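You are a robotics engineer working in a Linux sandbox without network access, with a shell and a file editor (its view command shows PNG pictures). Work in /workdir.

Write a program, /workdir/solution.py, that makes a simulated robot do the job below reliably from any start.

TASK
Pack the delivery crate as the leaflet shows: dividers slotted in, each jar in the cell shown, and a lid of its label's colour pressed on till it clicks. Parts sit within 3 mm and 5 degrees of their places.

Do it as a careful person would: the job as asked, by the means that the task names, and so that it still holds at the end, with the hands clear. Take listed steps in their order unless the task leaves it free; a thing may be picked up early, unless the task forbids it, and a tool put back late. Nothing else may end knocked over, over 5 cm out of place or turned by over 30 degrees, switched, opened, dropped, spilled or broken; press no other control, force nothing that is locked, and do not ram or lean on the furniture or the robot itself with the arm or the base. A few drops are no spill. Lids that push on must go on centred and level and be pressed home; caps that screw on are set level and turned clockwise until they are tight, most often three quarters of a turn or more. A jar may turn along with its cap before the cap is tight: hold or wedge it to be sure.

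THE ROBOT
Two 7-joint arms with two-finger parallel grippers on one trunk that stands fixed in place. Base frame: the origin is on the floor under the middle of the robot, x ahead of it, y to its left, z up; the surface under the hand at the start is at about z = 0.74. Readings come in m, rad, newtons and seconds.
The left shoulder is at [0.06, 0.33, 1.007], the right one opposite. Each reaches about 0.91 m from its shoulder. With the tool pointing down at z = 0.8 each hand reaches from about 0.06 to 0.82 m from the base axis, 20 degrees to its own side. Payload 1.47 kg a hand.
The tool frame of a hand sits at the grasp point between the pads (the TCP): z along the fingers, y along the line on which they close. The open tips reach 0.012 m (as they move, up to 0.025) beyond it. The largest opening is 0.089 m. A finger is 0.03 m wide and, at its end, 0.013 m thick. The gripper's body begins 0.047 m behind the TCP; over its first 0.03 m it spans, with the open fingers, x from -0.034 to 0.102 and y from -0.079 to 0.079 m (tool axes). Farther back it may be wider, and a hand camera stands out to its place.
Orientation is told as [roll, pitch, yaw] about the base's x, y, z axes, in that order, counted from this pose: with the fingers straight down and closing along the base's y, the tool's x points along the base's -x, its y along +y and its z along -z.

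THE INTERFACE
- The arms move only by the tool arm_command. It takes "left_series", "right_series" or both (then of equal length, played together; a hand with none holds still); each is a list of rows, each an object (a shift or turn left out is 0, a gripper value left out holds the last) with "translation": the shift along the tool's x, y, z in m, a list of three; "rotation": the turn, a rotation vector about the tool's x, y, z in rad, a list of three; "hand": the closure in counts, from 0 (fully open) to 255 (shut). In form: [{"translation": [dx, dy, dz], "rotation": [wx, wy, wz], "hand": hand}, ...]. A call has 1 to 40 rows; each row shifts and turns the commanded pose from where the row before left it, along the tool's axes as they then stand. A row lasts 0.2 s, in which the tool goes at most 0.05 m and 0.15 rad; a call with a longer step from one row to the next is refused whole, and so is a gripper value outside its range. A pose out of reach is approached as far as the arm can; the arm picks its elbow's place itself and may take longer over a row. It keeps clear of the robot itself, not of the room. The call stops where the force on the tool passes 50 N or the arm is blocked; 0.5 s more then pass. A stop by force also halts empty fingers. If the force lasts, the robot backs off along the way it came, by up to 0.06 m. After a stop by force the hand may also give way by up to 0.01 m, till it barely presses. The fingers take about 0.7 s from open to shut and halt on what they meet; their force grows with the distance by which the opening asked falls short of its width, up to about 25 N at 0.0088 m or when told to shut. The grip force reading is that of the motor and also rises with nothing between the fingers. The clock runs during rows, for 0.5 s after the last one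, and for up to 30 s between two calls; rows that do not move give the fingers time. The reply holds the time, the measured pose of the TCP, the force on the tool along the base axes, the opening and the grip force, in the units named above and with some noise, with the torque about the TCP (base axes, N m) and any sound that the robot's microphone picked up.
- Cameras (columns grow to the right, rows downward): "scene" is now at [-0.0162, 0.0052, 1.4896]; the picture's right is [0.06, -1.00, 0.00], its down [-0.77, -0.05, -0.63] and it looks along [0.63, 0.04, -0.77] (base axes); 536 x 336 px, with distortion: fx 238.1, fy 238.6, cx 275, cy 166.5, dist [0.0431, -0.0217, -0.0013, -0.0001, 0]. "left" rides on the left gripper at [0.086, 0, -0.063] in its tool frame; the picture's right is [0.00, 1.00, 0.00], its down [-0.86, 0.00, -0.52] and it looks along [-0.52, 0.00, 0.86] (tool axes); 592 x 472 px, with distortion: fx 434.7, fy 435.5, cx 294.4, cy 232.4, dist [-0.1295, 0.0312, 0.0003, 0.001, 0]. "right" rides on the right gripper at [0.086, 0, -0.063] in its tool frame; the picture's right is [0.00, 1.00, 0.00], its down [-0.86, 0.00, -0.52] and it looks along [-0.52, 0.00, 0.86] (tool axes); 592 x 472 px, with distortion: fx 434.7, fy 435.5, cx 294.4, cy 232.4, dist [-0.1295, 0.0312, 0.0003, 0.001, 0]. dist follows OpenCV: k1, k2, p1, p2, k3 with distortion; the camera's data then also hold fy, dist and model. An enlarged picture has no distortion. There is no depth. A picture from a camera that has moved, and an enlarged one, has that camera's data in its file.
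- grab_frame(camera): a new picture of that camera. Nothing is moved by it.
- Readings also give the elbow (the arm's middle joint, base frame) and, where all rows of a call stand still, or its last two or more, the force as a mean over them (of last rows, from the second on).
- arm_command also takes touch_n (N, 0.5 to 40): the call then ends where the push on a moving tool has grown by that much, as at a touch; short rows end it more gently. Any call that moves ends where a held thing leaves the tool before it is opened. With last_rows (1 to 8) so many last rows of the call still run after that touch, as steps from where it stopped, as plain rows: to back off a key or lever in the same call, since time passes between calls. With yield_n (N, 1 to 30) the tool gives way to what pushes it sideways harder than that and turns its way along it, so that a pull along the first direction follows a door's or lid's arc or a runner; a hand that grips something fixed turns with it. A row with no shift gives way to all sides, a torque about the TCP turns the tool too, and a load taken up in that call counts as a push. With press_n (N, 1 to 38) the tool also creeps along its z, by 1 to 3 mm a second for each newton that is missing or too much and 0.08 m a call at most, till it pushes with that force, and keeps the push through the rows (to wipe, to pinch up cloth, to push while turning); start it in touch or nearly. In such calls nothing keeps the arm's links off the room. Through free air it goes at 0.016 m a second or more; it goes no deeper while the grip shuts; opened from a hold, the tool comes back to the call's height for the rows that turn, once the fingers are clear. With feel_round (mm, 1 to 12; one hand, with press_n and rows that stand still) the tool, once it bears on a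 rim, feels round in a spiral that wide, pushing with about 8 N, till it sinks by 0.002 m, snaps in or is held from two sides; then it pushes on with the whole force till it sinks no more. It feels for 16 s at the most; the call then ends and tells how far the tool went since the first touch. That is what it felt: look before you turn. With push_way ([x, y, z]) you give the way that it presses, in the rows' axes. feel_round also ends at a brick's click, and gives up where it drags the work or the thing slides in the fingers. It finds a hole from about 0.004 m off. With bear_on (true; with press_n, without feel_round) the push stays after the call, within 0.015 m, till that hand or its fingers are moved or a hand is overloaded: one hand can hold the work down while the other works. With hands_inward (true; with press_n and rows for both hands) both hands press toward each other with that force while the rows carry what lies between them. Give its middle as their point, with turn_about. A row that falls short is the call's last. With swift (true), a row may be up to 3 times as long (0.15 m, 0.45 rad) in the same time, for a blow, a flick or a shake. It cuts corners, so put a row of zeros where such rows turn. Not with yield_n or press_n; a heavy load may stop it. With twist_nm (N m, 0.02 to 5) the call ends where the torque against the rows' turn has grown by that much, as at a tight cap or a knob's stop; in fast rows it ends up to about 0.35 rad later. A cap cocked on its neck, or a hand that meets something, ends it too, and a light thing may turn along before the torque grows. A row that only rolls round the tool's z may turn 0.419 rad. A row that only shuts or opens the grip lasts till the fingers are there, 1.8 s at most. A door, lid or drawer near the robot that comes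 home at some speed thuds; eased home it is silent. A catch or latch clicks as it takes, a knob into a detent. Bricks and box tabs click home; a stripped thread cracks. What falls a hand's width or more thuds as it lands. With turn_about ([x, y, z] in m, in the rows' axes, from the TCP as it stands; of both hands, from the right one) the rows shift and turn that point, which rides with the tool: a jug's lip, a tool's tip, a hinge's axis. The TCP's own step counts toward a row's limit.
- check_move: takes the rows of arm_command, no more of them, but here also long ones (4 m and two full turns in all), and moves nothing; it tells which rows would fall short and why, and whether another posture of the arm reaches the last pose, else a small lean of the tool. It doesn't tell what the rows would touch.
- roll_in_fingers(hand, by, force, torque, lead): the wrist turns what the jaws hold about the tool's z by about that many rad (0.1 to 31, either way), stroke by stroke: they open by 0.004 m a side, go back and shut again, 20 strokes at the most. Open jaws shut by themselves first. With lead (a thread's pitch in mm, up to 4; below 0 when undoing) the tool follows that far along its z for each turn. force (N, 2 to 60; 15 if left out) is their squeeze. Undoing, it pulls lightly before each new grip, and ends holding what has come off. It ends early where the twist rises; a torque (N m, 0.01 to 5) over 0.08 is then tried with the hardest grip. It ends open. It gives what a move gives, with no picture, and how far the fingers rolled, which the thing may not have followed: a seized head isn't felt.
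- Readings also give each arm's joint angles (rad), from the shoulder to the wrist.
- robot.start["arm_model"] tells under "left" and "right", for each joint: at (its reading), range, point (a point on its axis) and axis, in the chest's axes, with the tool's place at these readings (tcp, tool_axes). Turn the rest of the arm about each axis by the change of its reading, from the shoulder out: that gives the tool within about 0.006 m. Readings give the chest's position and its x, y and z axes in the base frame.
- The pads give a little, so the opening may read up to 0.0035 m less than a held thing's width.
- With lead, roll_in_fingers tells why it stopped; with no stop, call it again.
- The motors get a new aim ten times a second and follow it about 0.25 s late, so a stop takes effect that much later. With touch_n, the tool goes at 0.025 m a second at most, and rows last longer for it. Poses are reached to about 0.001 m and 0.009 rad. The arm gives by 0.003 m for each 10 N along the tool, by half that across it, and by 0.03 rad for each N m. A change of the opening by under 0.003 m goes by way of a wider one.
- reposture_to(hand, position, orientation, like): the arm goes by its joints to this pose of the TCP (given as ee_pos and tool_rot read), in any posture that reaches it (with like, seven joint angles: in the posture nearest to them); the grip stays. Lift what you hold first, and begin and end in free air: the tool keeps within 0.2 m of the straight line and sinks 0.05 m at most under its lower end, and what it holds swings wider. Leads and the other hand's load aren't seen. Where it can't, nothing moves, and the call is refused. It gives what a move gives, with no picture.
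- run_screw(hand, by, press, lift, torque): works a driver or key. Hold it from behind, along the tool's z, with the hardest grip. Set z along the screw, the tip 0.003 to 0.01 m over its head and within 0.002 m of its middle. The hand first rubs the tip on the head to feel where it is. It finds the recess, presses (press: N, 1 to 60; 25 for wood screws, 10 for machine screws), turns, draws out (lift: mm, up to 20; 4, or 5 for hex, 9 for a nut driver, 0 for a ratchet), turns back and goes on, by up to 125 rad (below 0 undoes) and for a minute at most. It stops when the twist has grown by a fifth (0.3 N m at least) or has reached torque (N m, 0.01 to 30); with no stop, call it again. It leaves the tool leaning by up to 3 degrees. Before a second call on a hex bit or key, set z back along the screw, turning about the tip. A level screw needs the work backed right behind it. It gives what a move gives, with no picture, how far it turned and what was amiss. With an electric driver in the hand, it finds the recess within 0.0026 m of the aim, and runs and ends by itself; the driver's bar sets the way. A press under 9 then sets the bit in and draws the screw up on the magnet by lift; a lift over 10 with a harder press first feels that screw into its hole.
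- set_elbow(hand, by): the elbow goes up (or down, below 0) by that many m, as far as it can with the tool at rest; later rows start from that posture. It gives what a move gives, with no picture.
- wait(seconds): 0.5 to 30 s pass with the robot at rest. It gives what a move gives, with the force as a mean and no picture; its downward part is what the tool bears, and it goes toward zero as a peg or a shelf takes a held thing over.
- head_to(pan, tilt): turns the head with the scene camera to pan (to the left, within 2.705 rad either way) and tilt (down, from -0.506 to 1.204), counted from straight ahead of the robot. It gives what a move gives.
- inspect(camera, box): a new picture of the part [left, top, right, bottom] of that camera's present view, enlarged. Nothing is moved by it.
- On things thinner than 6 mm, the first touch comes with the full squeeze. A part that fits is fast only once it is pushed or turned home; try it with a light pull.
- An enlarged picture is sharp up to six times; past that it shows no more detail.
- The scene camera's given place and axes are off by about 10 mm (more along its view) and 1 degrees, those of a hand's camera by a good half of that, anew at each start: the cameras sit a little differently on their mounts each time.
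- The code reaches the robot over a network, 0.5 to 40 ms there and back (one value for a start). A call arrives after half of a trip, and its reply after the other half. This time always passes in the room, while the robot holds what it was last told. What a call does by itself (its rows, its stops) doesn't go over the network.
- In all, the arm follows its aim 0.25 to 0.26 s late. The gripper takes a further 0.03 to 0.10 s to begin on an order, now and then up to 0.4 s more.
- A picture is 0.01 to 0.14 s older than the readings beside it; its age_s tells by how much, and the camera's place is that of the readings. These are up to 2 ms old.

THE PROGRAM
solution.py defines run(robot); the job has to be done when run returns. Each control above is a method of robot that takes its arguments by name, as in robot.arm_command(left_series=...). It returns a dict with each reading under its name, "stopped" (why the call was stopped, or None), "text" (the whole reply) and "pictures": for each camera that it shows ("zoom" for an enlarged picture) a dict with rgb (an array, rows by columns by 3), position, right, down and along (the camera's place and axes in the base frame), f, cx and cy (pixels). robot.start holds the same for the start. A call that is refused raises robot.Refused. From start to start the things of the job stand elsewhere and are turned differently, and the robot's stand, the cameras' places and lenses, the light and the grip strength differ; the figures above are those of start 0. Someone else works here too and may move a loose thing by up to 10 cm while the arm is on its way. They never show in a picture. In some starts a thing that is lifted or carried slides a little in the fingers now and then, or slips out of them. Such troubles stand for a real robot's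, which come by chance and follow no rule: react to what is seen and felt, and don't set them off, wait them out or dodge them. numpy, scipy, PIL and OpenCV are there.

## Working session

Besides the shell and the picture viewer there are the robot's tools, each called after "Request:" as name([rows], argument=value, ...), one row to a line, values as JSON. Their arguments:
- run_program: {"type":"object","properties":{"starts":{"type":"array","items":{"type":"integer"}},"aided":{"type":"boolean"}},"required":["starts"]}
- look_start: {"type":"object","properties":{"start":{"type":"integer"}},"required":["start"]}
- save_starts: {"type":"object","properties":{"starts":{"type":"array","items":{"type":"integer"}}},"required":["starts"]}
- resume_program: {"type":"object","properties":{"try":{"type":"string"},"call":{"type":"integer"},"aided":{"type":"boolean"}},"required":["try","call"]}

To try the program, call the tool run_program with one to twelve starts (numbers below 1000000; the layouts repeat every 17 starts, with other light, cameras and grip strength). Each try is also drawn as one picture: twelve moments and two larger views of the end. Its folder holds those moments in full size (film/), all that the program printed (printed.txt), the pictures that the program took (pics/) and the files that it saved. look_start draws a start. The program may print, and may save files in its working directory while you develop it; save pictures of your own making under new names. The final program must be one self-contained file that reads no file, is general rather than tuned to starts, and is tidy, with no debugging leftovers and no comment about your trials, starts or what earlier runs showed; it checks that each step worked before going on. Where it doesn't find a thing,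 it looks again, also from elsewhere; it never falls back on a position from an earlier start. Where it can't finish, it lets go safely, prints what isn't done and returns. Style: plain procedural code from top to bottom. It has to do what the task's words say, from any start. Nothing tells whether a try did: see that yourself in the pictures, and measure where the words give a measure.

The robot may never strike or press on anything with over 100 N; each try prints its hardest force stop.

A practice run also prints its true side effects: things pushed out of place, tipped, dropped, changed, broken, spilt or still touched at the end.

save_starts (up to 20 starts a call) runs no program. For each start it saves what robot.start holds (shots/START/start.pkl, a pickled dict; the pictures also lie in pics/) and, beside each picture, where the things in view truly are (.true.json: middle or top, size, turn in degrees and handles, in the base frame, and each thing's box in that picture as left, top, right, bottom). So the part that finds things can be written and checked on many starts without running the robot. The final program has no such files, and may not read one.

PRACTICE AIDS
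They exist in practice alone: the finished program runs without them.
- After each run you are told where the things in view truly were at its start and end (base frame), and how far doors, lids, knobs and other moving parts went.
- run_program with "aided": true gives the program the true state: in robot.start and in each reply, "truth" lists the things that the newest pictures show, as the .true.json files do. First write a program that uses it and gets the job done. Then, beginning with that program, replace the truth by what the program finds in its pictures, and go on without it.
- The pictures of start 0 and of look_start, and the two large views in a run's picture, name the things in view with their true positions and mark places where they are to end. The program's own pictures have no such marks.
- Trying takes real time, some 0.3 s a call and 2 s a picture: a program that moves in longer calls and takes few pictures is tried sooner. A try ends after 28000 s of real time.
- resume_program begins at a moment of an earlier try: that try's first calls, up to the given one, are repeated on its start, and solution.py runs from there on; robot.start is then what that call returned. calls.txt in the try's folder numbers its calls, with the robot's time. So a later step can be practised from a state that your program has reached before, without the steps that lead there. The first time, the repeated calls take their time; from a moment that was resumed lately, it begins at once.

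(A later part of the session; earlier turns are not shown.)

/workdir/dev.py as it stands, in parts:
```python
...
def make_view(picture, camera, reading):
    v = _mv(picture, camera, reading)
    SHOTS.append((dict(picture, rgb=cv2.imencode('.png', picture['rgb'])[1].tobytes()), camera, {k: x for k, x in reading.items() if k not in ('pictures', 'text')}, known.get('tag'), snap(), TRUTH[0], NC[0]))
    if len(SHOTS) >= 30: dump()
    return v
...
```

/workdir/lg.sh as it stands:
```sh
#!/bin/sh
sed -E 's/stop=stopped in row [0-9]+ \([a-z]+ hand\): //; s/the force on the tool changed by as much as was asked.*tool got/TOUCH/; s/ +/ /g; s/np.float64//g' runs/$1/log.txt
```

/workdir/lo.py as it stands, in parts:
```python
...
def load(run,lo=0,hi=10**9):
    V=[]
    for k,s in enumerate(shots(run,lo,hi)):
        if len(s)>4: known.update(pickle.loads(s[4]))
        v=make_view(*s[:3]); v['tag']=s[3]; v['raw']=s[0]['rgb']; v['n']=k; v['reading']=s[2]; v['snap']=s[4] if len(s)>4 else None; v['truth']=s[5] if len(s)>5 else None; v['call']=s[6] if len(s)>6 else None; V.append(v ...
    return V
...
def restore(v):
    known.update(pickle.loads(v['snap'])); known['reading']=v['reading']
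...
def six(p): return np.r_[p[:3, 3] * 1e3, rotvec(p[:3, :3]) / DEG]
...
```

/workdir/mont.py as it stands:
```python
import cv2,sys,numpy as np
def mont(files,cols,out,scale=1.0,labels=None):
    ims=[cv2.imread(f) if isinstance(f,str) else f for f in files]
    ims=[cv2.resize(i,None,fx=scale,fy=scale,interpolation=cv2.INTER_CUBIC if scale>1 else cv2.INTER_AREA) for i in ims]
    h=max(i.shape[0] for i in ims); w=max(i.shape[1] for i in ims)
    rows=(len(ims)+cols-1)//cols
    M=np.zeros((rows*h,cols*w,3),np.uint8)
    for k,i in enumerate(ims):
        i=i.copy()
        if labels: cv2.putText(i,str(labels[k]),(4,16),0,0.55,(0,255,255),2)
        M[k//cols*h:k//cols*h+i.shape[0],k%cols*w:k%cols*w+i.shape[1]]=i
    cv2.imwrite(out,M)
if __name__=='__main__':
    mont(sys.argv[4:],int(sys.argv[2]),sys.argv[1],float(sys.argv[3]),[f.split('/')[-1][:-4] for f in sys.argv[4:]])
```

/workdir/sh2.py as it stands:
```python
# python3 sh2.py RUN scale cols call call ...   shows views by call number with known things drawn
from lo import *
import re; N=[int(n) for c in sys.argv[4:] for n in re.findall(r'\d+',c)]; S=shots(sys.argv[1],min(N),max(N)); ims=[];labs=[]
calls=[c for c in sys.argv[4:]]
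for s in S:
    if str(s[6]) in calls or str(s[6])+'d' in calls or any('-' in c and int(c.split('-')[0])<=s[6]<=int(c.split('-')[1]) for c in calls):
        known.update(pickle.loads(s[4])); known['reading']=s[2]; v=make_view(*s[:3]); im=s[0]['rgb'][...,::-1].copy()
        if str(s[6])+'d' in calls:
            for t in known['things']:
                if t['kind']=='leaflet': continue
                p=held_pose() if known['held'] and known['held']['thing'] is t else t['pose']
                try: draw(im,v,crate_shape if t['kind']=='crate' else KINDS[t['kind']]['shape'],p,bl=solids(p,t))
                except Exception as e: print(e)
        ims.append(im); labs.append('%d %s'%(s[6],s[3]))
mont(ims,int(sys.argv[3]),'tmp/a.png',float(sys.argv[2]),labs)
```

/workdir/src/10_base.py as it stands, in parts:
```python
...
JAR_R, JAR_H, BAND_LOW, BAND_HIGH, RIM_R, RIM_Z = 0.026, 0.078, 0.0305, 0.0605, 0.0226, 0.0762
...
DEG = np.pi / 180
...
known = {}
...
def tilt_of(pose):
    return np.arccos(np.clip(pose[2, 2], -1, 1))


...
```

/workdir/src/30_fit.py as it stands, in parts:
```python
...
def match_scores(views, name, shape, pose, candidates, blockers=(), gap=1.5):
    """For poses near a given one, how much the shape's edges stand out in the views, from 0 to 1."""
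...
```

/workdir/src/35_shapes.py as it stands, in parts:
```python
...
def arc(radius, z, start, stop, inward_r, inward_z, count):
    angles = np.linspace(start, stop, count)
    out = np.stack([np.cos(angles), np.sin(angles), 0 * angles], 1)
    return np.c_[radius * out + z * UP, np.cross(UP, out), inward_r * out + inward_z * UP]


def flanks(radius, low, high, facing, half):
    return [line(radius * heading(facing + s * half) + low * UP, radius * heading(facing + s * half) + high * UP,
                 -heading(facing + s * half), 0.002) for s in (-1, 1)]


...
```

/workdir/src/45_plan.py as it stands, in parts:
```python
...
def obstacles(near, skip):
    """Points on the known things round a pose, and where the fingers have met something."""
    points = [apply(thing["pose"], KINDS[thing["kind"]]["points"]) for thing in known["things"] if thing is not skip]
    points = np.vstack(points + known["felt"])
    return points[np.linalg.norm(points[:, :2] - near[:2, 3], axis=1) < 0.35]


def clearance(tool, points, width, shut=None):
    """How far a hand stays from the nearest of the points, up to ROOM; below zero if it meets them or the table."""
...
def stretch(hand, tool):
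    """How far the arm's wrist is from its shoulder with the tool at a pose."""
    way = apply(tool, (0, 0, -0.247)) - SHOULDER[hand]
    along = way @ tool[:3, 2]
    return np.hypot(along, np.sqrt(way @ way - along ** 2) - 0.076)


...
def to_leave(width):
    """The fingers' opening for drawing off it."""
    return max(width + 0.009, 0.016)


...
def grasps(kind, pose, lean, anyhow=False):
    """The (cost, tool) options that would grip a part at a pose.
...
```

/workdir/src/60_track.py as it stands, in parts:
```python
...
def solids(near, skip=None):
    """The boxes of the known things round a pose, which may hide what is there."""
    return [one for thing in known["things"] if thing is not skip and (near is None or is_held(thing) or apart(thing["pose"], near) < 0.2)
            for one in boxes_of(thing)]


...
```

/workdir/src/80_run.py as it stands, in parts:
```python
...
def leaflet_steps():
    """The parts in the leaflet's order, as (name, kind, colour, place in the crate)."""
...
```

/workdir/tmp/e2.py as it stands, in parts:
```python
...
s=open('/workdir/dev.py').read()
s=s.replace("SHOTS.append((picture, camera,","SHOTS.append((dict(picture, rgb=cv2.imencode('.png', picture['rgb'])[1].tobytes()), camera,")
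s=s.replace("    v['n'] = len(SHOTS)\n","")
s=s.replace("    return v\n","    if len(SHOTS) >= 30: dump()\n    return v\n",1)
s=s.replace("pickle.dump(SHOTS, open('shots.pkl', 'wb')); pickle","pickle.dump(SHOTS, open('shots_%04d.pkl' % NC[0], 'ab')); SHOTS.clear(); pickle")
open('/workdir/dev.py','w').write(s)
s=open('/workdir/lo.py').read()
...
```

View /workdir/tmp/a.png

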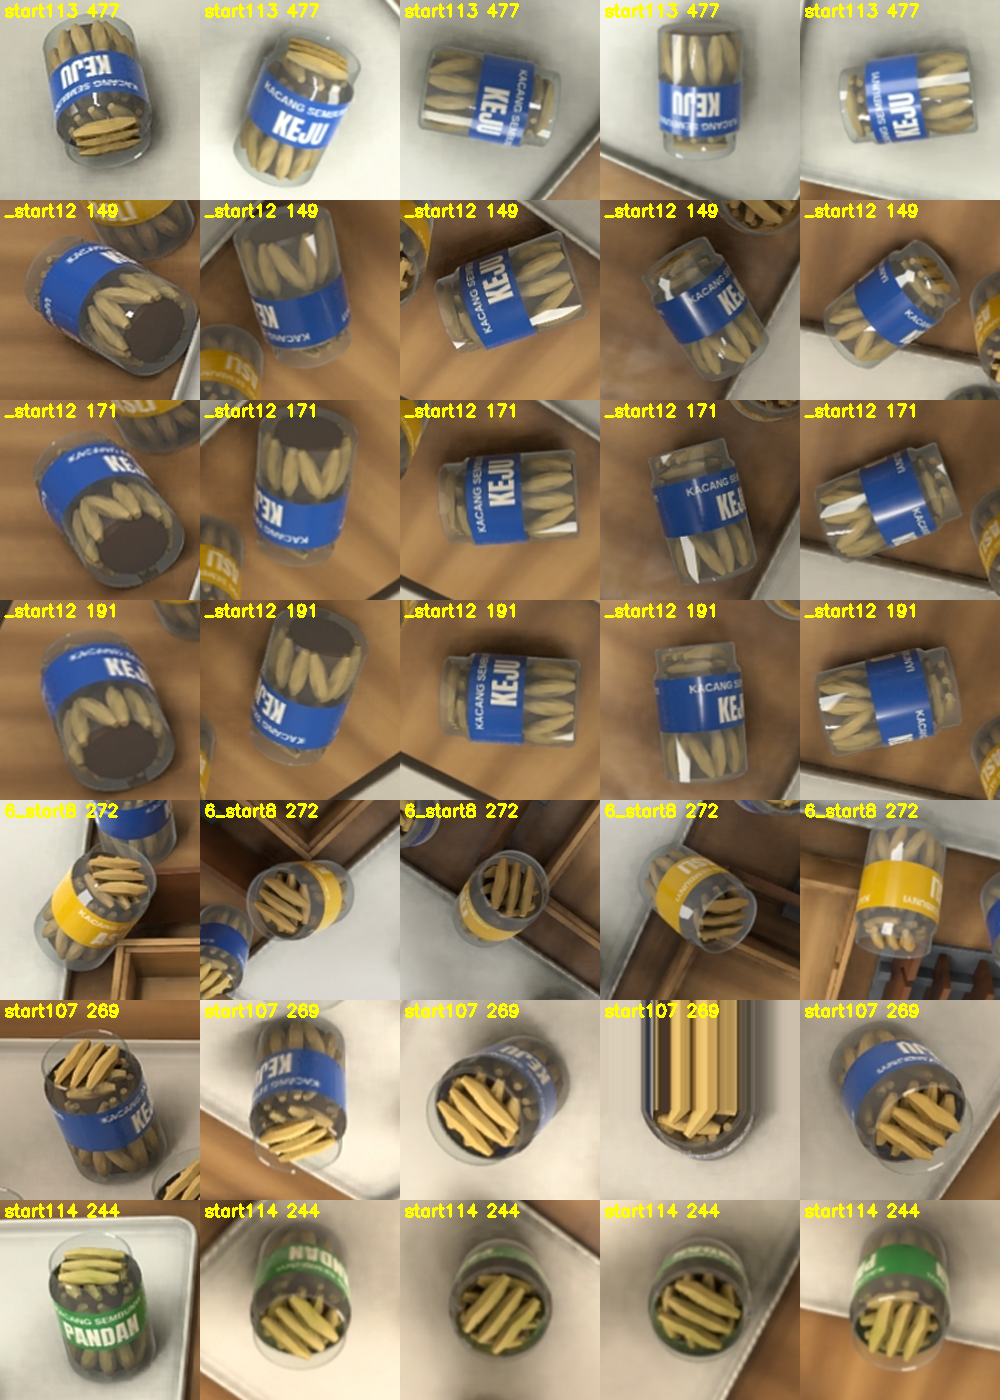

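```bash
cd /workdir && cat > t43.py <<'E'
exec(open("lo.py").read())
C=pickle.load(open('tmp/jars.pkl','rb'))
def outline(eye,parts):
    facing, half = np.arctan2(eye[1], eye[0]), np.arccos(min(1, JAR_R / max(np.hypot(eye[0], eye[1]), 1e-6)))
    e=[]
    for k,(radius,low,high,end,way) in enumerate(((JAR_R,0.002,0.016,0.0005,1),(0.0237,0.070,0.077,JAR_H,-1))):
        if k not in parts[1]: continue
        if 'f' in parts[0]: e+=flanks(radius,low,high,facing,half)
        if 'a' in parts[0]:
            mid=facing if way*(eye[2]-end)>0 else facing+np.pi
            e.append(arc(radius,end,mid-1.2,mid+1.2,-1,way,30))
    return np.vstack(e)
for run,call,S,P in C:
    known.update(pickle.loads(S[-1][4])); known['reading']=S[-1][2]; V=[make_view(*s[:3]) for s in S]
    t=[t for t in known['things'] if t.get('astray')][0]; bl=solids(P[0],t) if '107' not in run else []
    print(run,call,'tilt %.0f %.0f'%tuple(tilt_of(p)/DEG for p in P),end=' ')
    for parts in (('f',(0,)),('a',(0,)),('f',(1,)),('a',(1,)),('fa',(0,1))):
        print(parts[0],*parts[1],np.array([match_scores(V,'any',lambda e:outline(e,parts),p,[p],bl,1.2)[0] for p in P]),end=' ')
    print('old',np.array([match_scores(V,'glass',jar_shape,p,[p],bl,1.2)[0] for p in P]))
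E
python3 t43.py
```

```text
017_start113 477 tilt 91 89 f 0 [0.69 0.12] a 0 [0.45 0.16] f 1 [0.72 0.44] a 1 [0.35 0.2 ] fa 0 1 [0.47 0.19] old [0.31 0.32]
016_start12 149 tilt 90 90 f 0 [0.16 0.69] a 0 [0.07 0.64] f 1 [0.42 0.72] a 1 [0.2  0.48] fa 0 1 [0.16 0.59] old [0.33 0.46]
016_start12 171 tilt 91 89 f 0 [0.12 0.63] a 0 [0.07 0.63] f 1 [0.54 0.66] a 1 [0.19 0.46] fa 0 1 [0.16 0.57] old [0.3  0.36]
016_start12 191 tilt 91 89 f 0 [0.08 0.6 ] a 0 [0.08 0.57] f 1 [0.5  0.65] a 1 [0.19 0.41] fa 0 1 [0.16 0.52] old [0.3  0.37]
016_start8 272 tilt 147 33 f 0 [0.36 0.76] a 0 [0.25 0.52] f 1 [0.57 0.8 ] a 1 [0.37 0.88] fa 0 1 [0.34 0.72] old [0.21 0.52]
016_start1 151 tilt 0 180 f 0 [0.59 0.25] a 0 [0.65 0.15] f 1 [0.6  0.68] a 1 [0.46 0.41] fa 0 1 [0.57 0.31] old [0.26 0.02]
016_start6 96 tilt 1 179 f 0 [0.46 0.42] a 0 [0.65 0.24] f 1 [0.67 0.7 ] a 1 [0.65 0.45] fa 0 1 [0.62 0.38] old [ 0.21 -0.05]
017_start116 231 tilt 180 0 f 0 [0.34 0.59] a 0 [0.16 0.71] f 1 [0.7  0.62] a 1 [0.44 0.56] fa 0 1 [0.34 0.63] old [0.02 0.18]
017_start116 359 tilt 179 1 f 0 [0.52 0.5 ] a 0 [0.12 0.69] f 1 [0.72 0.7 ] a 1 [0.41 0.59] fa 0 1 [0.34 0.62] old [0.02 0.21]
017_start107 269 tilt 1 179 f 0 [0.71 0.21] a 0 [0.71 0.17] f 1 [0.67 0.54] a 1 [0.52 0.45] fa 0 1 [0.64 0.32] old [-0.1  -0.21]
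017_start103 483 tilt 180 0 f 0 [0.33 0.57] a 0 [0.08 0.62] f 1 [0.71 0.67] a 1 [0.47 0.48] fa 0 1 [0.32 0.56] old [0.   0.17]
017_start114 244 tilt 0 180 f 0 [0.64 0.28] a 0 [0.61 0.13] f 1 [0.65 0.76] a 1 [0.45 0.45] fa 0 1 [0.56 0.33] old [ 0.05 -0.1 ]
017_start111 314 tilt 0 180 f 0 [0.51 0.3 ] a 0 [0.57 0.12] f 1 [0.66 0.68] a 1 [0.49 0.41] fa 0 1 [0.53 0.3 ] old [0.19 0.02]
017_start113 236 tilt 179 1 f 0 [0.37 0.64] a 0 [0.2  0.66] f 1 [0.66 0.68] a 1 [0.42 0.57] fa 0 1 [0.34 0.62] old [-0.03  0.18]
```

```bash
cd /workdir && ./lg.sh 017_start114 | grep -vE "found|short|[0-9] tray" | awk '$1>1225' | cut -c1-190 | head -50; echo; grep -h "thing jar" runs/017_*/log.txt | grep "z 748" | sed -E 's/.*\] \[([^]]*)\] z.*/\1/' | awk '{m=$1; if($2>m)m=$2; printf "%.1f\n", m}' | sort | uniq -c
```

```text
1235.6 #581 thing lid [ 0.68 2.73 0.53 -0. 0.16 0. ] [0.88] z 742.5
1235.6 #581 shove lid [ 471.68 -457.27 742.53 -0. 0.16 0. ] [0.87 0.5 0. ] 0.025 right [ 429.94 -481.86 754.1 ] 1.7075472925031877e-06
1251.7 #586 from [ 0. -0.34 0.53]
1254.3 #587 shoved [20.4 12.06 0.13] stopped in row 10 (right hand): TOUCH
1263.4 #591 thing lid [ 1.19 0.25 0.33 1.08 -0.85 -0. ] [0.95] z 742.9
1263.4 #591 grasp lid green right [ 488.83 -447.71 768.64] lean 10 yaw -143 room 3.2
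1273.2 #595 thing lid [0.75 0.53 1.27 0.12 0.29 0.01] [0.9] z 744.1
1280.3 #599 shut [-0.28 0.59 -0.27] stop=None F=[0.32, -0.13, 0.17] T=[0.01, -0.02, 0.06] w=54.8 g=28 
1283.0 #600 TROUBLE the lid cannot be passed to the other hand None snap
1314.6 #602 crate [ 0.39 0.02 -0.16] [0.87]
1314.6 #602 TROUBLE the lid cannot be passed to the other hand None snap
1314.6 #603 crate [-0. -0. -0.] [0.88]
1314.6 #603 TROUBLE the lid cannot be passed to the other hand None snap
1314.6 #604 crate [ 0. -0. -0.] [0.88]
1314.6 #604 TROUBLE the lid cannot be passed to the other hand None snap
1314.6 #605 crate [-0. 0. 0.] [0.87]
1314.6 #605 TROUBLE the lid cannot be passed to the other hand None snap
1314.6 #606 crate [ 0. -0. -0.] [0.88]
1314.6 #606 TROUBLE the lid cannot be passed to the other hand None snap
1314.6 #607 crate [-0. 0. 0.] [0.87]
1314.6 #607 TROUBLE the lid cannot be passed to the other hand None snap

      1 0.2
     10 0.3
      1 0.4
      1 0.6
     10 0.7
     36 0.8
     41 0.9
      1 1.0
```

```bash
cd /workdir && cat > t44.py <<'E'
exec(open("lo.py").read())
V=load('017_start114',602,602); v=V[0]; restore(v)
print(known['held']['hand'],six(known['held']['hold']))
for t in known['things']:
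    if 'place' in t or t['kind'] in('crate','tray'): print(t['kind'],t.get('colour'),six(t['pose']))
steps=leaflet_steps(); goal=known['crate']['pose']@steps[16][3]; print(steps[16][0],six(goal))
thing=known['held']['thing']; pts=obstacles(goal,thing)
for lean in (0,5,10,15,20):
    o=grasps('lid',goal,lean*DEG)
    print(lean,np.array([clearance(t,pts,to_leave(.055),.055)*1e3 for c,t in o[::2]]).round(1))
print(np.array([stretch('right',t) for c,t in o[::2]]))
print(known['felt'],known['tried'])
E
python3 t44.py;  python3 sh2.py 017_start114 1 2 602d
```

```text
right [ -5.18   0.    24.99 166.82  56.63  14.65]
crate None [512.77 -53.62 739.94   0.    -0.   -90.67]
long divider None [512.78 -53.75 747.93   0.14  -0.1  -90.48]
short divider None [513.91  16.85 747.95  -0.06   0.12 179.5 ]
short divider None [512.93 -53.43 747.97  -0.04   0.12 179.46]
short divider None [ 511.26 -123.36  748.03   -0.04    0.14  179.74]
jar green [547.28 -88.73 748.02  -0.     0.     6.78]
jar blue [ 546.57 -157.84  748.03   -0.     -0.     -0.77]
tray None [604.97 264.19 740.     0.     0.     0.09]
tray None [ 605.29 -365.26  740.     -0.     -0.      0.08]
lid green [547.81 -89.39 815.04  -0.    -0.    -1.  ]
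lid blue [ 547.03 -158.99  815.03   -0.     -0.     43.97]
lid red [548.88 -18.13 815.03  -0.    -0.     6.93]
lid yellow [548.63  51.52 815.04  -0.    -0.    29.46]
jar blue [477.68 -88.2  748.04  -0.    -0.    -0.29]
jar yellow [478.54 -18.17 748.01  -0.     0.    -0.95]
jar green [480.74  51.98 748.03  -0.    -0.   -90.71]
jar red [ 477.07 -157.66  748.03   -0.     -0.     -0.75]
jar red [548.45 -18.35 748.04  -0.     0.    -8.22]
jar yellow [549.27  50.84 748.03  -0.    -0.    -0.7 ]
the front row's green lid [479.01  51.79 814.94   0.    -0.   -90.67]
0 [-2.8 -3.7 -0.1  0.2  0.6 -1.8 -0.9 -1.6  0.3  0.5 -0.4 -3.3 -2.8 -3.7 -0.1  0.2  0.6 -1.8 -0.9 -1.6  0.3  0.5 -0.4 -3.3]
5 [-2.8 -3.7 -0.1  0.2  0.6 -1.8 -0.9 -3.  -1.3  0.5  0.1 -3.3 -2.8 -3.7 -1.4  0.2 -0.5 -2.  -0.9 -1.6  1.   0.5 -1.7 -3.3]
10 [-2.8 -3.7 -0.1  0.2  0.6 -1.8 -0.9 -2.8 -1.5  0.5  0.1 -3.3 -2.8 -3.9 -2.9  0.2 -2.1 -2.6 -0.9 -1.6  1.   0.5 -3.1 -4.7]
15 [-2.8 -2.5 -0.1  0.2  0.6 -1.2 -0.9 -1.6 -0.7  0.5  0.1 -3.2 -2.8 -4.  -3.7  0.2 -0.5 -1.8 -0.9 -1.6  1.   0.5 -3.1 -4.2]
20 [-2.8 -1.7 -0.1  0.2  0.6 -0.1 -0.9 -1.6  0.8  0.5  0.1 -2.4 -2.8 -3.7 -2.2  0.2  0.6 -1.3 -0.9 -1.   1.   0.5 -2.3 -3.3]
[0.44 0.46 0.48 0.51 0.53 0.55 0.56 0.58 0.58 0.59 0.58 0.57 0.56 0.54 0.52 0.5  0.48 0.46 0.44 0.42 0.42 0.41 0.42 0.43]
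[] []
'shape'
'shape'
'shape'
```

```bash
cd /workdir && for s in 102 103 104 105 109 111 113 114 115 116 117; do echo "== $s"; ./lg.sh 017_start$s | grep -E "TROUBLE|SLIP|shove |meet|aside|CRATE NOW|rack moved|refused|try [^0]|try 0.0 [^0]|True -?0" | cut -c1-130 | head -14; done
```

```text
== 102
1239.4 #614 shove lid [ 475.94 -461.31 743.33 0.22 0.21 0. ] [0.71 0.71 0. ] 0.025 right [ 442.09 -496.05 754.98] 1.70754729250318
1362.9 #677 TROUBLE the lid catches on the jar's rim None 
== 103
 946.6 #452 TROUBLE the jar is not where it was None snap
1109.5 #519 aside [629.72 259.79 744. 0. 0. 0. ]
== 104
 998.3 #502 aside [630.18 309.4 744. 0. 0. 0. ]
== 105
== 109
 320.8 #149 at 0.016 [-0.72 -0.52 26. ] True 0.02 F=[-0.35, 2.46, 0.66] T=[0.12, 0.01
 428.7 #205 at 0.024 [ 0.7 0.12 28.78] True -0.02 F=[-0.23, -0.18, -0.45] T=[-0.03, 0
 466.5 #224 at 0.024 [-0.02 -0.33 27.89] True -0.07 F=[-0.71, -0.08, -0.48] T=[0.04, 0.
 507.4 #244 at 0.016 [ 0.35 -0.01 17.8 ] True -0.00 F=[-0.25, 0.37, -0.73] T=[0.02, 0.0
 538.1 #258 try 0.0 -0.0005 [-0.04 0.08 44.55 -0.16 -0.28 0.19]
 959.5 #477 TROUBLE the lid catches on the jar's rim None 
== 111
 234.4 #101 at 0.038 [-2.49 2.64 49.22] True -0.00 F=[-0.16, -0.51, 0.37] T=[-0.04, 0.
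 264.8 #118 at 0.038 [ 0.42 0.19 49.08] True 0.16 F=[-0.08, -0.05, 1.37] T=[-0.02, -0
 294.9 #135 at 0.038 [ 0.54 0.67 47.84] True 0.07 F=[0.45, -0.37, 0.6] T=[-0.04, -0.0
 433.0 #209 SLIP short divider [ 601.91 -57.16 873.2 -5.48 -1.97 -104.94] the held thing left the tool; the commanded pose is now 
 433.0 #209 TROUBLE it slipped out of the fingers stopped in row 8 (right hand): the held thing left the tool; the commanded pose 
 609.9 #283 TROUBLE the jar is not where it was None 
 714.5 #322 SLIP jar [ 568.34 209.8 844.45 0.48 -0.02 -178.44] the held thing left the tool; the commanded pose is now the measure
 714.5 #322 TROUBLE it slipped out of the fingers stopped in row 11 (left hand): the held thing left the tool; the commanded pose 
1459.7 #677 shove lid [ 466. -468.67 743.72 0.13 -0.16 -0. ] [0.71 0.71 0. ] 0.025 right [ 432.09 -503.41 755.32] 0.0
1542.9 #716 shove lid [ 713.59 -468.81 742.15 -0.22 -0.87 -0. ] [-0.5 0.87 0. ] 0.025 right [ 738.38 -510.43 757.79] 14.3239448782
1622.3 #750 TROUBLE the lid catches on the jar's rim None 
== 113
 440.6 #211 TROUBLE the jar is not where it was None 
 967.7 #450 SLIP jar [547.6 351.59 849.27 -0.09 0.25 -0.09] the held thing left the tool; the commanded pose is now the measured o
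 967.7 #450 TROUBLE it slipped out of the fingers stopped in row 10 (left hand): the held thing left the tool; the commanded pose 
1063.9 #485 meet left [ 520.6 13.18 940.44 102.22 -104.74 43.55] [518.69 -22.94 970.96 -95.67 101.71 42.41]
1149.3 #518 TROUBLE the jar is not where it was None snap
1217.4 #539 TROUBLE the jar is not where it was None snap
1444.1 #637 shove lid [ 419.32 -352.35 742.99 -0.14 0.34 0. ] [0.87 0.5 0. ] 0.025 right [ 377.58 -376.94 754.66] 8.53773646251593
1618.1 #722 TROUBLE the lid catches on the jar's rim None 
1628.7 #728 TROUBLE the jar is not where it was None 
1639.6 #733 TROUBLE the jar is not where it was None 
1653.2 #740 TROUBLE the jar is not where it was None 
1666.8 #747 TROUBLE the jar is not where it was None 
1679.0 #753 TROUBLE the jar is not where it was None 
1728.0 #782 TROUBLE the lid catches on the jar's rim None 
== 114
 465.4 #219 SLIP jar [660.27 173.44 850.04 0.01 -0.17 0.05] the held thing left the tool; the commanded pose is now the measured o
 465.4 #219 TROUBLE it slipped out of the fingers stopped in row 11 (left hand): the held thing left the tool; the commanded pose 
1039.5 #489 aside [614.98 259.2 744. 0. 0. 0. ]
1235.6 #581 shove lid [ 471.68 -457.27 742.53 -0. 0.16 0. ] [0.87 0.5 0. ] 0.025 right [ 429.94 -481.86 754.1 ] 1.7075472925031877
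1283.0 #600 TROUBLE the lid cannot be passed to the other hand None snap
1314.6 #602 TROUBLE the lid cannot be passed to the other hand None snap
1314.6 #603 TROUBLE the lid cannot be passed to the other hand None snap
1314.6 #604 TROUBLE the lid cannot be passed to the other hand None snap
1314.6 #605 TROUBLE the lid cannot be passed to the other hand None snap
1314.6 #606 TROUBLE the lid cannot be passed to the other hand None snap
1314.6 #607 TROUBLE the lid cannot be passed to the other hand None snap
== 115
 769.1 #388 TROUBLE the lid catches on the jar's rim None 
== 116
 416.5 #202 TROUBLE the jar is not where it was None 
 677.5 #324 SLIP jar [566.48 192.74 851.31 -0.05 -0.27 -0.71] the held thing left the tool; the commanded pose is now the measured
 677.5 #324 TROUBLE it slipped out of the fingers stopped in row 3 (left hand): the held thing left the tool; the commanded pose i
 921.2 #434 TROUBLE something is in the lid's way stopped in row 4 (right hand): TOUCH snapthud, thud, thud
 951.4 #449 TROUBLE something is in the lid's way stopped in row 3 (right hand): TOUCH snapthud, thud, thud
 977.6 #464 TROUBLE the crate is not where it was None snapthud, thud, thud
 987.5 #468 CRATE NOW [449.26 145.11 740. -0. -0. 90.82]
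 987.5 #468 TROUBLE the crate is not where it was None snapthud, thud, thud
 987.5 #469 CRATE NOW [465.48 431.32 740. -0. 0. 92.85]
 987.5 #469 TROUBLE the lid cannot be passed to the other hand None snapthud, thud, thud
 987.5 #470 TROUBLE the lid cannot be passed to the other hand None snapthud, thud, thud
 987.5 #471 TROUBLE the lid cannot be passed to the other hand None snapthud, thud, thud
 987.5 #471 TROUBLE there is no room for the hand None snapthud, thud, thud
== 117
1134.4 #552 TROUBLE there is no way to grip the lid None snap
1250.3 #587 aside [ 569.86 -363.85 744. 0. 0. 0. ]
```

```bash
cd /workdir && for s in 102 103 104 105 109 111 115 117; do echo "== $s" $(grep -E "PLACED" runs/017_start$s/log.txt | awk '{printf "%s%s ", substr($4,1,1), $(NF-1)}'); grep FINAL runs/017_start$s/log.txt | sed -E 's/.*\[ *([^ ]+) +([^ ]+) .*/\1 \2/' | awk '{printf "%.1f ", sqrt($1*$1+$2*$2)}'; echo; done; grep -h "press \[" runs/017_*/log.txt | sed -E 's/.*\] \[ *([^ ]+) +([^ ]+) +([^ ]+) .*/\3/' | awk '{printf "%d\n", $1}' | sort -n | uniq -c
```

```text
== 102 l0.2 s0.6 s0.9 s0.6 j1.2 j1.4 j0.3 j0.3 l0.3 l0.9 l2.0 l0.2 l1.6 j0.7 j0.6 j0.4 j0.5 l0.6 l1.5 l0.6 l2.0 l0.5
1.0 0.1 1.5 1.2 0.4 0.6 0.8 0.7 
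== 103 l0.4 s0.7 s0.6 s0.5 j0.7 j0.2 j1.1 j0.3 l0.3 l1.6 l1.2 l0.7 j0.8 j0.4 j0.5 j0.7 l1.8 l0.7 l1.5 l0.9 l1.7
1.0 1.9 0.5 1.5 2.0 0.7 2.6 0.5 
== 104 l0.5 s0.9 s1.0 s1.2 j0.5 j0.5 j0.2 j1.3 l1.7 l1.1 l0.4 l1.1 j1.0 j0.5 j0.2 j0.4 l0.4 l0.5 l1.2 l0.8
1.0 0.4 0.2 0.9 1.7 1.1 1.3 0.9 
== 105 l1.0 s0.5 s1.0 s0.3 j0.2 j0.7 j0.3 j1.2 l1.5 l0.5 l1.4 l1.6 j0.7 j0.2 j1.0 j0.5 l0.2 l1.0 l1.3 l0.9
1.8 2.1 1.2 1.1 1.5 0.9 0.3 1.9 
== 109 l0.8 s0.6 s0.4 s1.1 j0.1 j0.4 j0.3 j0.8 l1.0 l1.3 l2.1 l1.1 l1.8 j0.5 j0.4 j0.9 j0.9 l0.8 l1.4 l0.8 l0.6 l1.4 l1.8
0.7 0.7 1.1 2.4 1.5 2.7 0.8 1.2 
== 111 l0.4 s0.6 s0.2 s1.0 j0.5 j0.6 j0.4 j0.4 l0.5 l0.7 l1.0 l0.4 j0.4 j0.6 j0.7 j0.2 l0.5 l2.2 l0.7 l0.5 l0.2
1.5 0.8 1.2 0.3 1.3 0.2 0.4 0.2 
== 115 l0.3 s0.8 s0.7 s0.5 j0.5 j0.6 j0.3 j0.2 l1.1 l0.2 l0.8 l1.3 j0.5 j0.0 j0.3 j0.3 l0.7 l1.0 l0.4 l0.7
0.9 1.1 1.5 0.7 1.3 0.7 1.6 1.2 
== 117 l0.8 s0.7 s0.6 s0.8 j0.5 j0.4 j0.2 j0.3 l0.4 l1.6 l1.3 l1.8 j0.6 j0.3 j0.6 j0.7 l1.7 l0.4 l1.2 l0.6 l1.8
1.7 1.9 1.9 1.8 1.1 2.4 1.4 0.1 
     41 0
     33 1
      6 2
      2 8
      4 9
      7 10
      5 11
      1 12
```

```bash
cd /workdir && ./lg.sh 017_start111 | grep -vE "found|short|[0-9] tray" | awk '$1>190 && $1<530' | cut -c1-150; echo;  ./lg.sh 017_start117 | grep -vE "found|short|[0-9] tray" | awk '$1>1110 && $1<1260' | cut -c1-150
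```

```text
 192.5 #73 floor [-0.41 0.16 -0.26] True
 200.4 #79 crate [-0.29 0.01 0.13] [0.76 0.99]
 200.4 #79 thing long divider [ 0.68 -0.36 -0.18 -0.03 -0.16 -0.08] [0.89 0.88] z 747.8
 200.4 #79 PLACED long divider None [ 0.21 0.37 -0.1 0.16 -0.03] 0.4 0.2
 219.5 #89 shut [0.16 0.37 0.15] stop=None F=[-0.21, -0.01, -0.32] T=[-0.02, 0.03, -0.01] w=5.9 g=27 
 227.5 #94 crate [-0.15 -0.03 0.04] [0.97 0.99]
 231.0 #98 try 0.0 0 [-2.39 2.74 49.12 -0.27 -0.14 0.15]
 234.4 #101 at 0.038 [-2.49 2.64 49.22] True -0.00 F=[-0.16, -0.51, 0.37] T=[-0.04, 0.
 242.8 #106 held [-0.5 0.34 0.66 -0.01 -0.25 -0.08] [0.31 0.55]
 257.8 #111 crate [ 0.25 0.15 -0.12] [0.96 0.99]
 261.3 #115 try 0.0 0 [ 0.52 0.99 48.08 0.08 -0.29 -0.12]
 264.8 #118 at 0.038 [ 0.42 0.19 49.08] True 0.16 F=[-0.08, -0.05, 1.37] T=[-0.02, -0
 273.4 #123 held [ 0.63 0.58 -0.25 0.05 -0.53 -0.03] [0.53 0.62]
 287.9 #128 crate [ 0.1 0.01 -0.03] [0.97 0.99]
 291.4 #132 try 0.0005 0.0005 [ 0.24 0.37 47.24 -0.01 -0.25 0.29]
 294.9 #135 at 0.038 [ 0.54 0.67 47.84] True 0.07 F=[0.45, -0.37, 0.6] T=[-0.04, -0.0
 303.3 #140 moved [ 0.22 -4.54 -26. -20.21 -0.12 -0.05] [0.52 0.97] [0.57 0.65]
 303.3 #140 held [ 6.62 0.43 -25.64 0.14 -20.1 -0.07] [0.52 0.97]
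 317.5 #145 crate [0.02 0.01 0.01] [0.94 1. ]
 320.9 #149 try 0.0005 -0.0005 [-0.54 0.04 43.94 0.11 -0.18 -0.29]
 324.0 #151 at 0.038 [-0.14 -0.26 38.44] False -0.01 F=[-0.01, 0.01, -0.35] T=[0.0, 0.01
 328.7 #153 at 0.024 [-0.04 -0.76 24.34] False 0.00 F=[0.03, 0.11, -0.11] T=[0.0, 0.0, 
 333.2 #156 at 0.016 [ 0.26 -0.56 16.44] False 0.01 F=[-0.3, -0.14, -0.17] T=[-0.02, -0
 337.3 #158 at 0.005 [ 0.16 -0.36 4.64] False 0.01 F=[-0.1, -0.21, -0.09] T=[-0.03, -0
 340.0 #159 floor [ 0.26 -0.16 -0.86] True
 348.0 #165 crate [ 0.05 0.24 -0.02] [0.95 0.96]
 370.4 #175 shut [ 1.37 -1.2 -0.53] stop=None F=[0.18, -0.06, 0.28] T=[0.01, 0.01, 0.0] w=6.0 g=27 
 379.9 #180 crate [ 0.02 -0.23 0.01] [0.94 0.99]
 381.9 #182 try 0.0 0 [-0.06 0.14 44.74 -0.17 0.23 -0.12]
 385.1 #184 at 0.038 [ 0.14 -0.46 37.74] False 0.00 F=[0.09, -0.12, -0.09] T=[0.01, 0.0
 389.6 #186 at 0.024 [ 0.14 0.04 24.64] False -0.02 F=[0.17, 0.4, -0.3] T=[0.0, 0.02, 0
 393.3 #188 at 0.016 [-0.06 0.24 16.24] False -0.01 F=[0.22, -0.03, -0.5] T=[0.0, 0.01,
 397.3 #190 at 0.005 [ 0.04 -0.06 4.44] False -0.02 F=[0.02, 0.38, -0.18] T=[-0.01, 0.0
 399.7 #191 floor [-0.06 0.84 0.04] True
 407.4 #197 crate [-0.12 0.26 -0.01] [0.91 0.96]
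 428.4 #207 shut [-1. -0.22 0.27] stop=None F=[0.03, -0.03, -0.29] T=[-0.02, 0.02, 0.0] w=6.2 g=27 
 433.0 #209 TROUBLE it slipped out of the fingers stopped in row 8 (right hand): the held thing left the tool; the commanded pose is now the measured 
 438.2 #212 crate [-0.02 -0.01 0. ] [0.96]

1110.9 #543 press [0. 0.] [ 0.27 0.05 1.57 -0.11 0.14 0.03] .01, 0.02, -0.01] w=54.7 g=25 
1113.5 #544 press 12 [1.17 0.55 0.17] w=54.7 g=25 {'heard': 'snap'}
1120.8 #550 crate [0.08 0.01 0.02] [0.73 0.95]
1120.8 #550 thing lid [-0.75 -0.09 0.04 -0. 0. 0. ] [0.9 0.96] z 815.0
1120.8 #550 PLACED lid yellow [ 0.17 0.34 0.12 -0. 0. ] 0.4 0.0
1134.4 #552 thing lid [-0.68 -0.54 1.03 0.6 0.38 0. ] [0.75] z 743.0
1134.4 #552 TROUBLE there is no way to grip the lid None snap
1147.8 #554 crate [-0.05 0.21 0.02] [0.92]
1174.3 #570 stray places lid [ 805. -349.] [ 476. -250.] [ 476. -250.] [407. 501.] [ 490. -254.] [ 836. -568.] [ 500. -250.] [ 841. -564.] [ 488. -257
1217.5 #579 stray lid [ 487.94 -255.78 744.36 3.13 -2.25 159.14] [0.8 0.79 0.79 0.84 0.84] 0.35
1217.5 #579 stray lid [ 488.4 -256.26 758.34 -32.14 -174.83 -2.47] [0.8 0.79 0.79 0.84 0.84] -0.08
1217.5 #579 grasp lid blue right [ 489.72 -259.73 772.58] lean 35 yaw -66 room 1.1
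1247.6 #586 shut [ 0.07 0.25 -0.02] stop=None F=[0.24, -0.04, 0.13] T=[-0.01, 0.02, 0.0] w=54.8 g=25 
1250.3 #587 aside [ 569.86 -363.85 744. 0. 0. 0. ]
```

```bash
cd /workdir && ./lg.sh 017_start109 | grep -vE "found|[0-9] short|[0-9] tray" | awk '$1>290 && $1<570' | cut -c1-130 | grep -vE "False"
```

```text
 292.1 #132 thing short divider [-0.08 0.59 0. 0. 0. -0.11] [0.97] z 745.7
 299.3 #136 shut [-0.64 0.01 -0.06] stop=None F=[0.11, -0.29, -0.01] T=[0.04, -0.01, 0.0] w=6.1 g=21 
 308.5 #141 crate [-0.41 -0.13 0. ] [0.92 0.97]
 309.9 #142 try 0.0 0 [ 0.08 -0.22 44. 0.13 -0.08 0.03]
 320.8 #149 at 0.016 [-0.72 -0.52 26. ] True 0.02 F=[-0.35, 2.46, 0.66] T=[0.12, 0.01
 332.3 #156 held [ 0.6 -0.39 0.93 0.03 -0.13 -0.09] [0.84 0.97]
 346.6 #161 crate [-0.02 -0.1 0.01] [0.97 0.97]
 347.9 #162 try 0.0 0 [-0.03 -0.15 44.31 0.17 0.06 0.04]
 365.4 #171 floor [ 0.37 -0.25 0.61] True
 373.1 #177 crate [0.43 0.01 0.03] [0.96 0.95]
 373.1 #177 thing short divider [-0.84 0.14 -0.01 -0.01 -0.02 -0.03] [0.87 0.96] z 748.0
 373.1 #177 PLACED short divider None [-0.27 -0.28 0.06 -0. -0.02] 0.4 0.0
 377.7 #179 thing short divider [-2.1 2. -0.06 0. -0.07 -0.13] [0.9] z 745.7
 377.7 #179 grasp short divider None right [751.75 -0.61 791.96] lean 45 yaw -90 room 6.2
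 398.9 #187 thing short divider [ 0.91 -0.68 0.03 0. 0.08 -0.01] [0.84] z 745.7
 406.2 #191 shut [0.17 0.58 0.06] stop=None F=[0.06, -0.29, 0.16] T=[0.01, -0.01, 0.0] w=5.8 g=22 
 417.0 #196 crate [-0.05 -0.05 0.04] [0.94 0.94]
 420.5 #200 try 0.0 0 [-0.1 -0.68 44.48 -0.11 0.16 0.25]
 428.7 #205 at 0.024 [ 0.7 0.12 28.78] True -0.02 F=[-0.23, -0.18, -0.45] T=[-0.03, 0
 438.2 #210 held [ 0.94 0.15 -0.36 0.1 -0.09 0.04] [0.76 0.93]
 454.8 #215 crate [-0.22 -0.07 0.01] [0.95 0.95]
 458.3 #219 try 0.0 0 [-0.42 0.37 43.99 -0.13 -0.26 0.18]
 466.5 #224 at 0.024 [-0.02 -0.33 27.89] True -0.07 F=[-0.71, -0.08, -0.48] T=[0.04, 0.
 478.6 #231 held [ 0.51 -0.04 -0.63 0.1 -0.36 0.08] [0.76 0.92]
 493.9 #236 crate [ 0.16 -0.07 0.04] [0.93 0.94]
 495.4 #237 try 0.0 0.0005 [-0.25 -0.31 44.8 0.17 -0.31 -0.07]
 507.4 #244 at 0.016 [ 0.35 -0.01 17.8 ] True -0.00 F=[-0.25, 0.37, -0.73] T=[0.02, 0.0
 517.1 #249 held [ 0.17 -0.08 -0.39 0.09 -0.12 0.05] [0.75 0.96]
 534.5 #254 crate [ 0.39 -0.66 0.21] [0.92 0.95]
 538.1 #258 try 0.0 -0.0005 [-0.04 0.08 44.55 -0.16 -0.28 0.19]
 555.6 #267 floor [0.36 0.28 0.75] True
 564.4 #273 crate [ 0.33 0.3 -0. ] [0.92 0.93]
 564.4 #273 thing short divider [ 0.42 -1.01 -0.03 0.07 -0.04 -0.32] [0.96 0.91] z 748.0
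 564.4 #273 PLACED short divider None [ 1.06 -0.03 0.03 -0.06 -0.12] 1.1 0.1
```

```bash
cd /workdir && cat > tx.sh <<'E'
#!/bin/sh
# ./tx.sh RUN from to hand
sed -n "/^#$2 /,/^#$3 /p" runs/$1/text.txt | grep -E "^#|^ ?stopped|$4_(ee_pos|contact_force|torque|width)|heard|^ ?[a-z]+ (hand|arm)" | tr '\n' ' ' | sed -E "s/#/\n#/g; s/$4_//g; s/contact_force/F/g" | cut -c1-${5:-260}; echo
E
chmod +x tx.sh; grep "grasp short" runs/017_start111/log.txt | head -1; ./tx.sh 017_start111 89 102 right;  python3 sh2.py 017_start111 0.8 3 93d 94d 105d 106d 139d 140d 2>&1 | grep -v shape
```

```text
 204.2 #81 grasp short divider None right [682.51 -82.7  788.8 ] lean 0 yaw -90 room 5.9

#89 arm_command {'series': 3}  ee_pos: [0.6832, -0.083, 0.7888] F: [-0.7, -0.2, -0.9] torque: [-0.02, 0.03, -0.01] width: 0.0059 
#90 arm_command {'series': 10}  ee_pos: [0.6832, -0.0828, 0.8915] F: [0.6, 0.0, -0.1] torque: [-0.04, -0.01, -0.02] width: 0.0059 
#91 arm_command {'series': 15}  ee_pos: [0.4857, 0.0105, 0.8929] F: [1.0, -0.7, -0.6] torque: [-0.01, 0.02, 0.01] width: 0.0059 
#92 arm_command {'series': 11, 'touch_n': 2}  ee_pos: [0.4855, 0.0101, 0.8683] F: [0.1, 0.2, 0.4] torque: [0.02, -0.01, 0.0] width: 0.0059 stopped in row 7 (right hand): the force on the tool changed by as much as was asked; the commanded pose now lies on the 
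#93 grab_frame {'camera': 'right'}  
#94 inspect {'camera': 'scene', 'box': [238, 140, 357, 219]}  
#95 reposture_to {'hand': 'right', 'position': [0.4852917874100491, 0.010161278395796319, 0.8354751004862196], 'orientation': [-0.0007086691428943581, -0.0023922122014123914, -3.135533893311767], 'like': [0.134, 0.421, 0.604, 1.869, -0.29, 0.941, 0.867]}  ee_p
#96 reposture_to {'hand': 'right', 'position': [0.4852917874100491, 0.010161278395796319, 0.8354751004862196], 'orientation': [-6.541223062583867e-05, -0.004589026172142852, -3.1348029596706146], 'like': [0.157, 0.463, 0.581, 1.897, -0.325, 0.874, 0.895]}  ee_
#97 reposture_to {'hand': 'right', 'position': [0.4852917874100491, 0.010161278395796319, 0.8354751004862196], 'orientation': [0.0005744216761043308, -0.0077863072646751075, -3.1340743863816405], 'like': [0.157, 0.463, 0.581, 1.899, -0.325, 0.871, 0.895]}  ee_
#98 reposture_to {'hand': 'right', 'position': [0.4852917874100491, 0.010161278395796319, 0.8354751004862196], 'orientation': [0.0027209298555121997, -0.009481447252001285, -3.135358369527481], 'like': [0.154, 0.463, 0.583, 1.901, -0.323, 0.871, 0.89]}  ee_pos
#99 arm_command {'series': 11, 'touch_n': 2}  ee_pos: [0.4828, 0.0127, 0.8402] F: [-0.5, -0.1, 0.3] torque: [-0.05, -0.07, -0.03] width: 0.0059 stopped in row 3 (right hand): the force on the tool changed by as much as was asked; the commanded pose now lies on
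#100 arm_command {'series': 11, 'touch_n': 2}  ee_pos: [0.4828, 0.0128, 0.8402] F: [0.2, -0.3, 0.3] torque: [-0.02, -0.09, 0.0] width: 0.0059 stopped in row 2 (right hand): the force on the tool changed by as much as was asked; the commanded pose now lies on t
#101 arm_command {'series': 4}  ee_pos: [0.4828, 0.0128, 0.8402] F: [0.3, -0.6, -0.4] torque: [-0.04, 0.0, 0.02] width: 0.0059 
#102 arm_command {'series': 8}  
```

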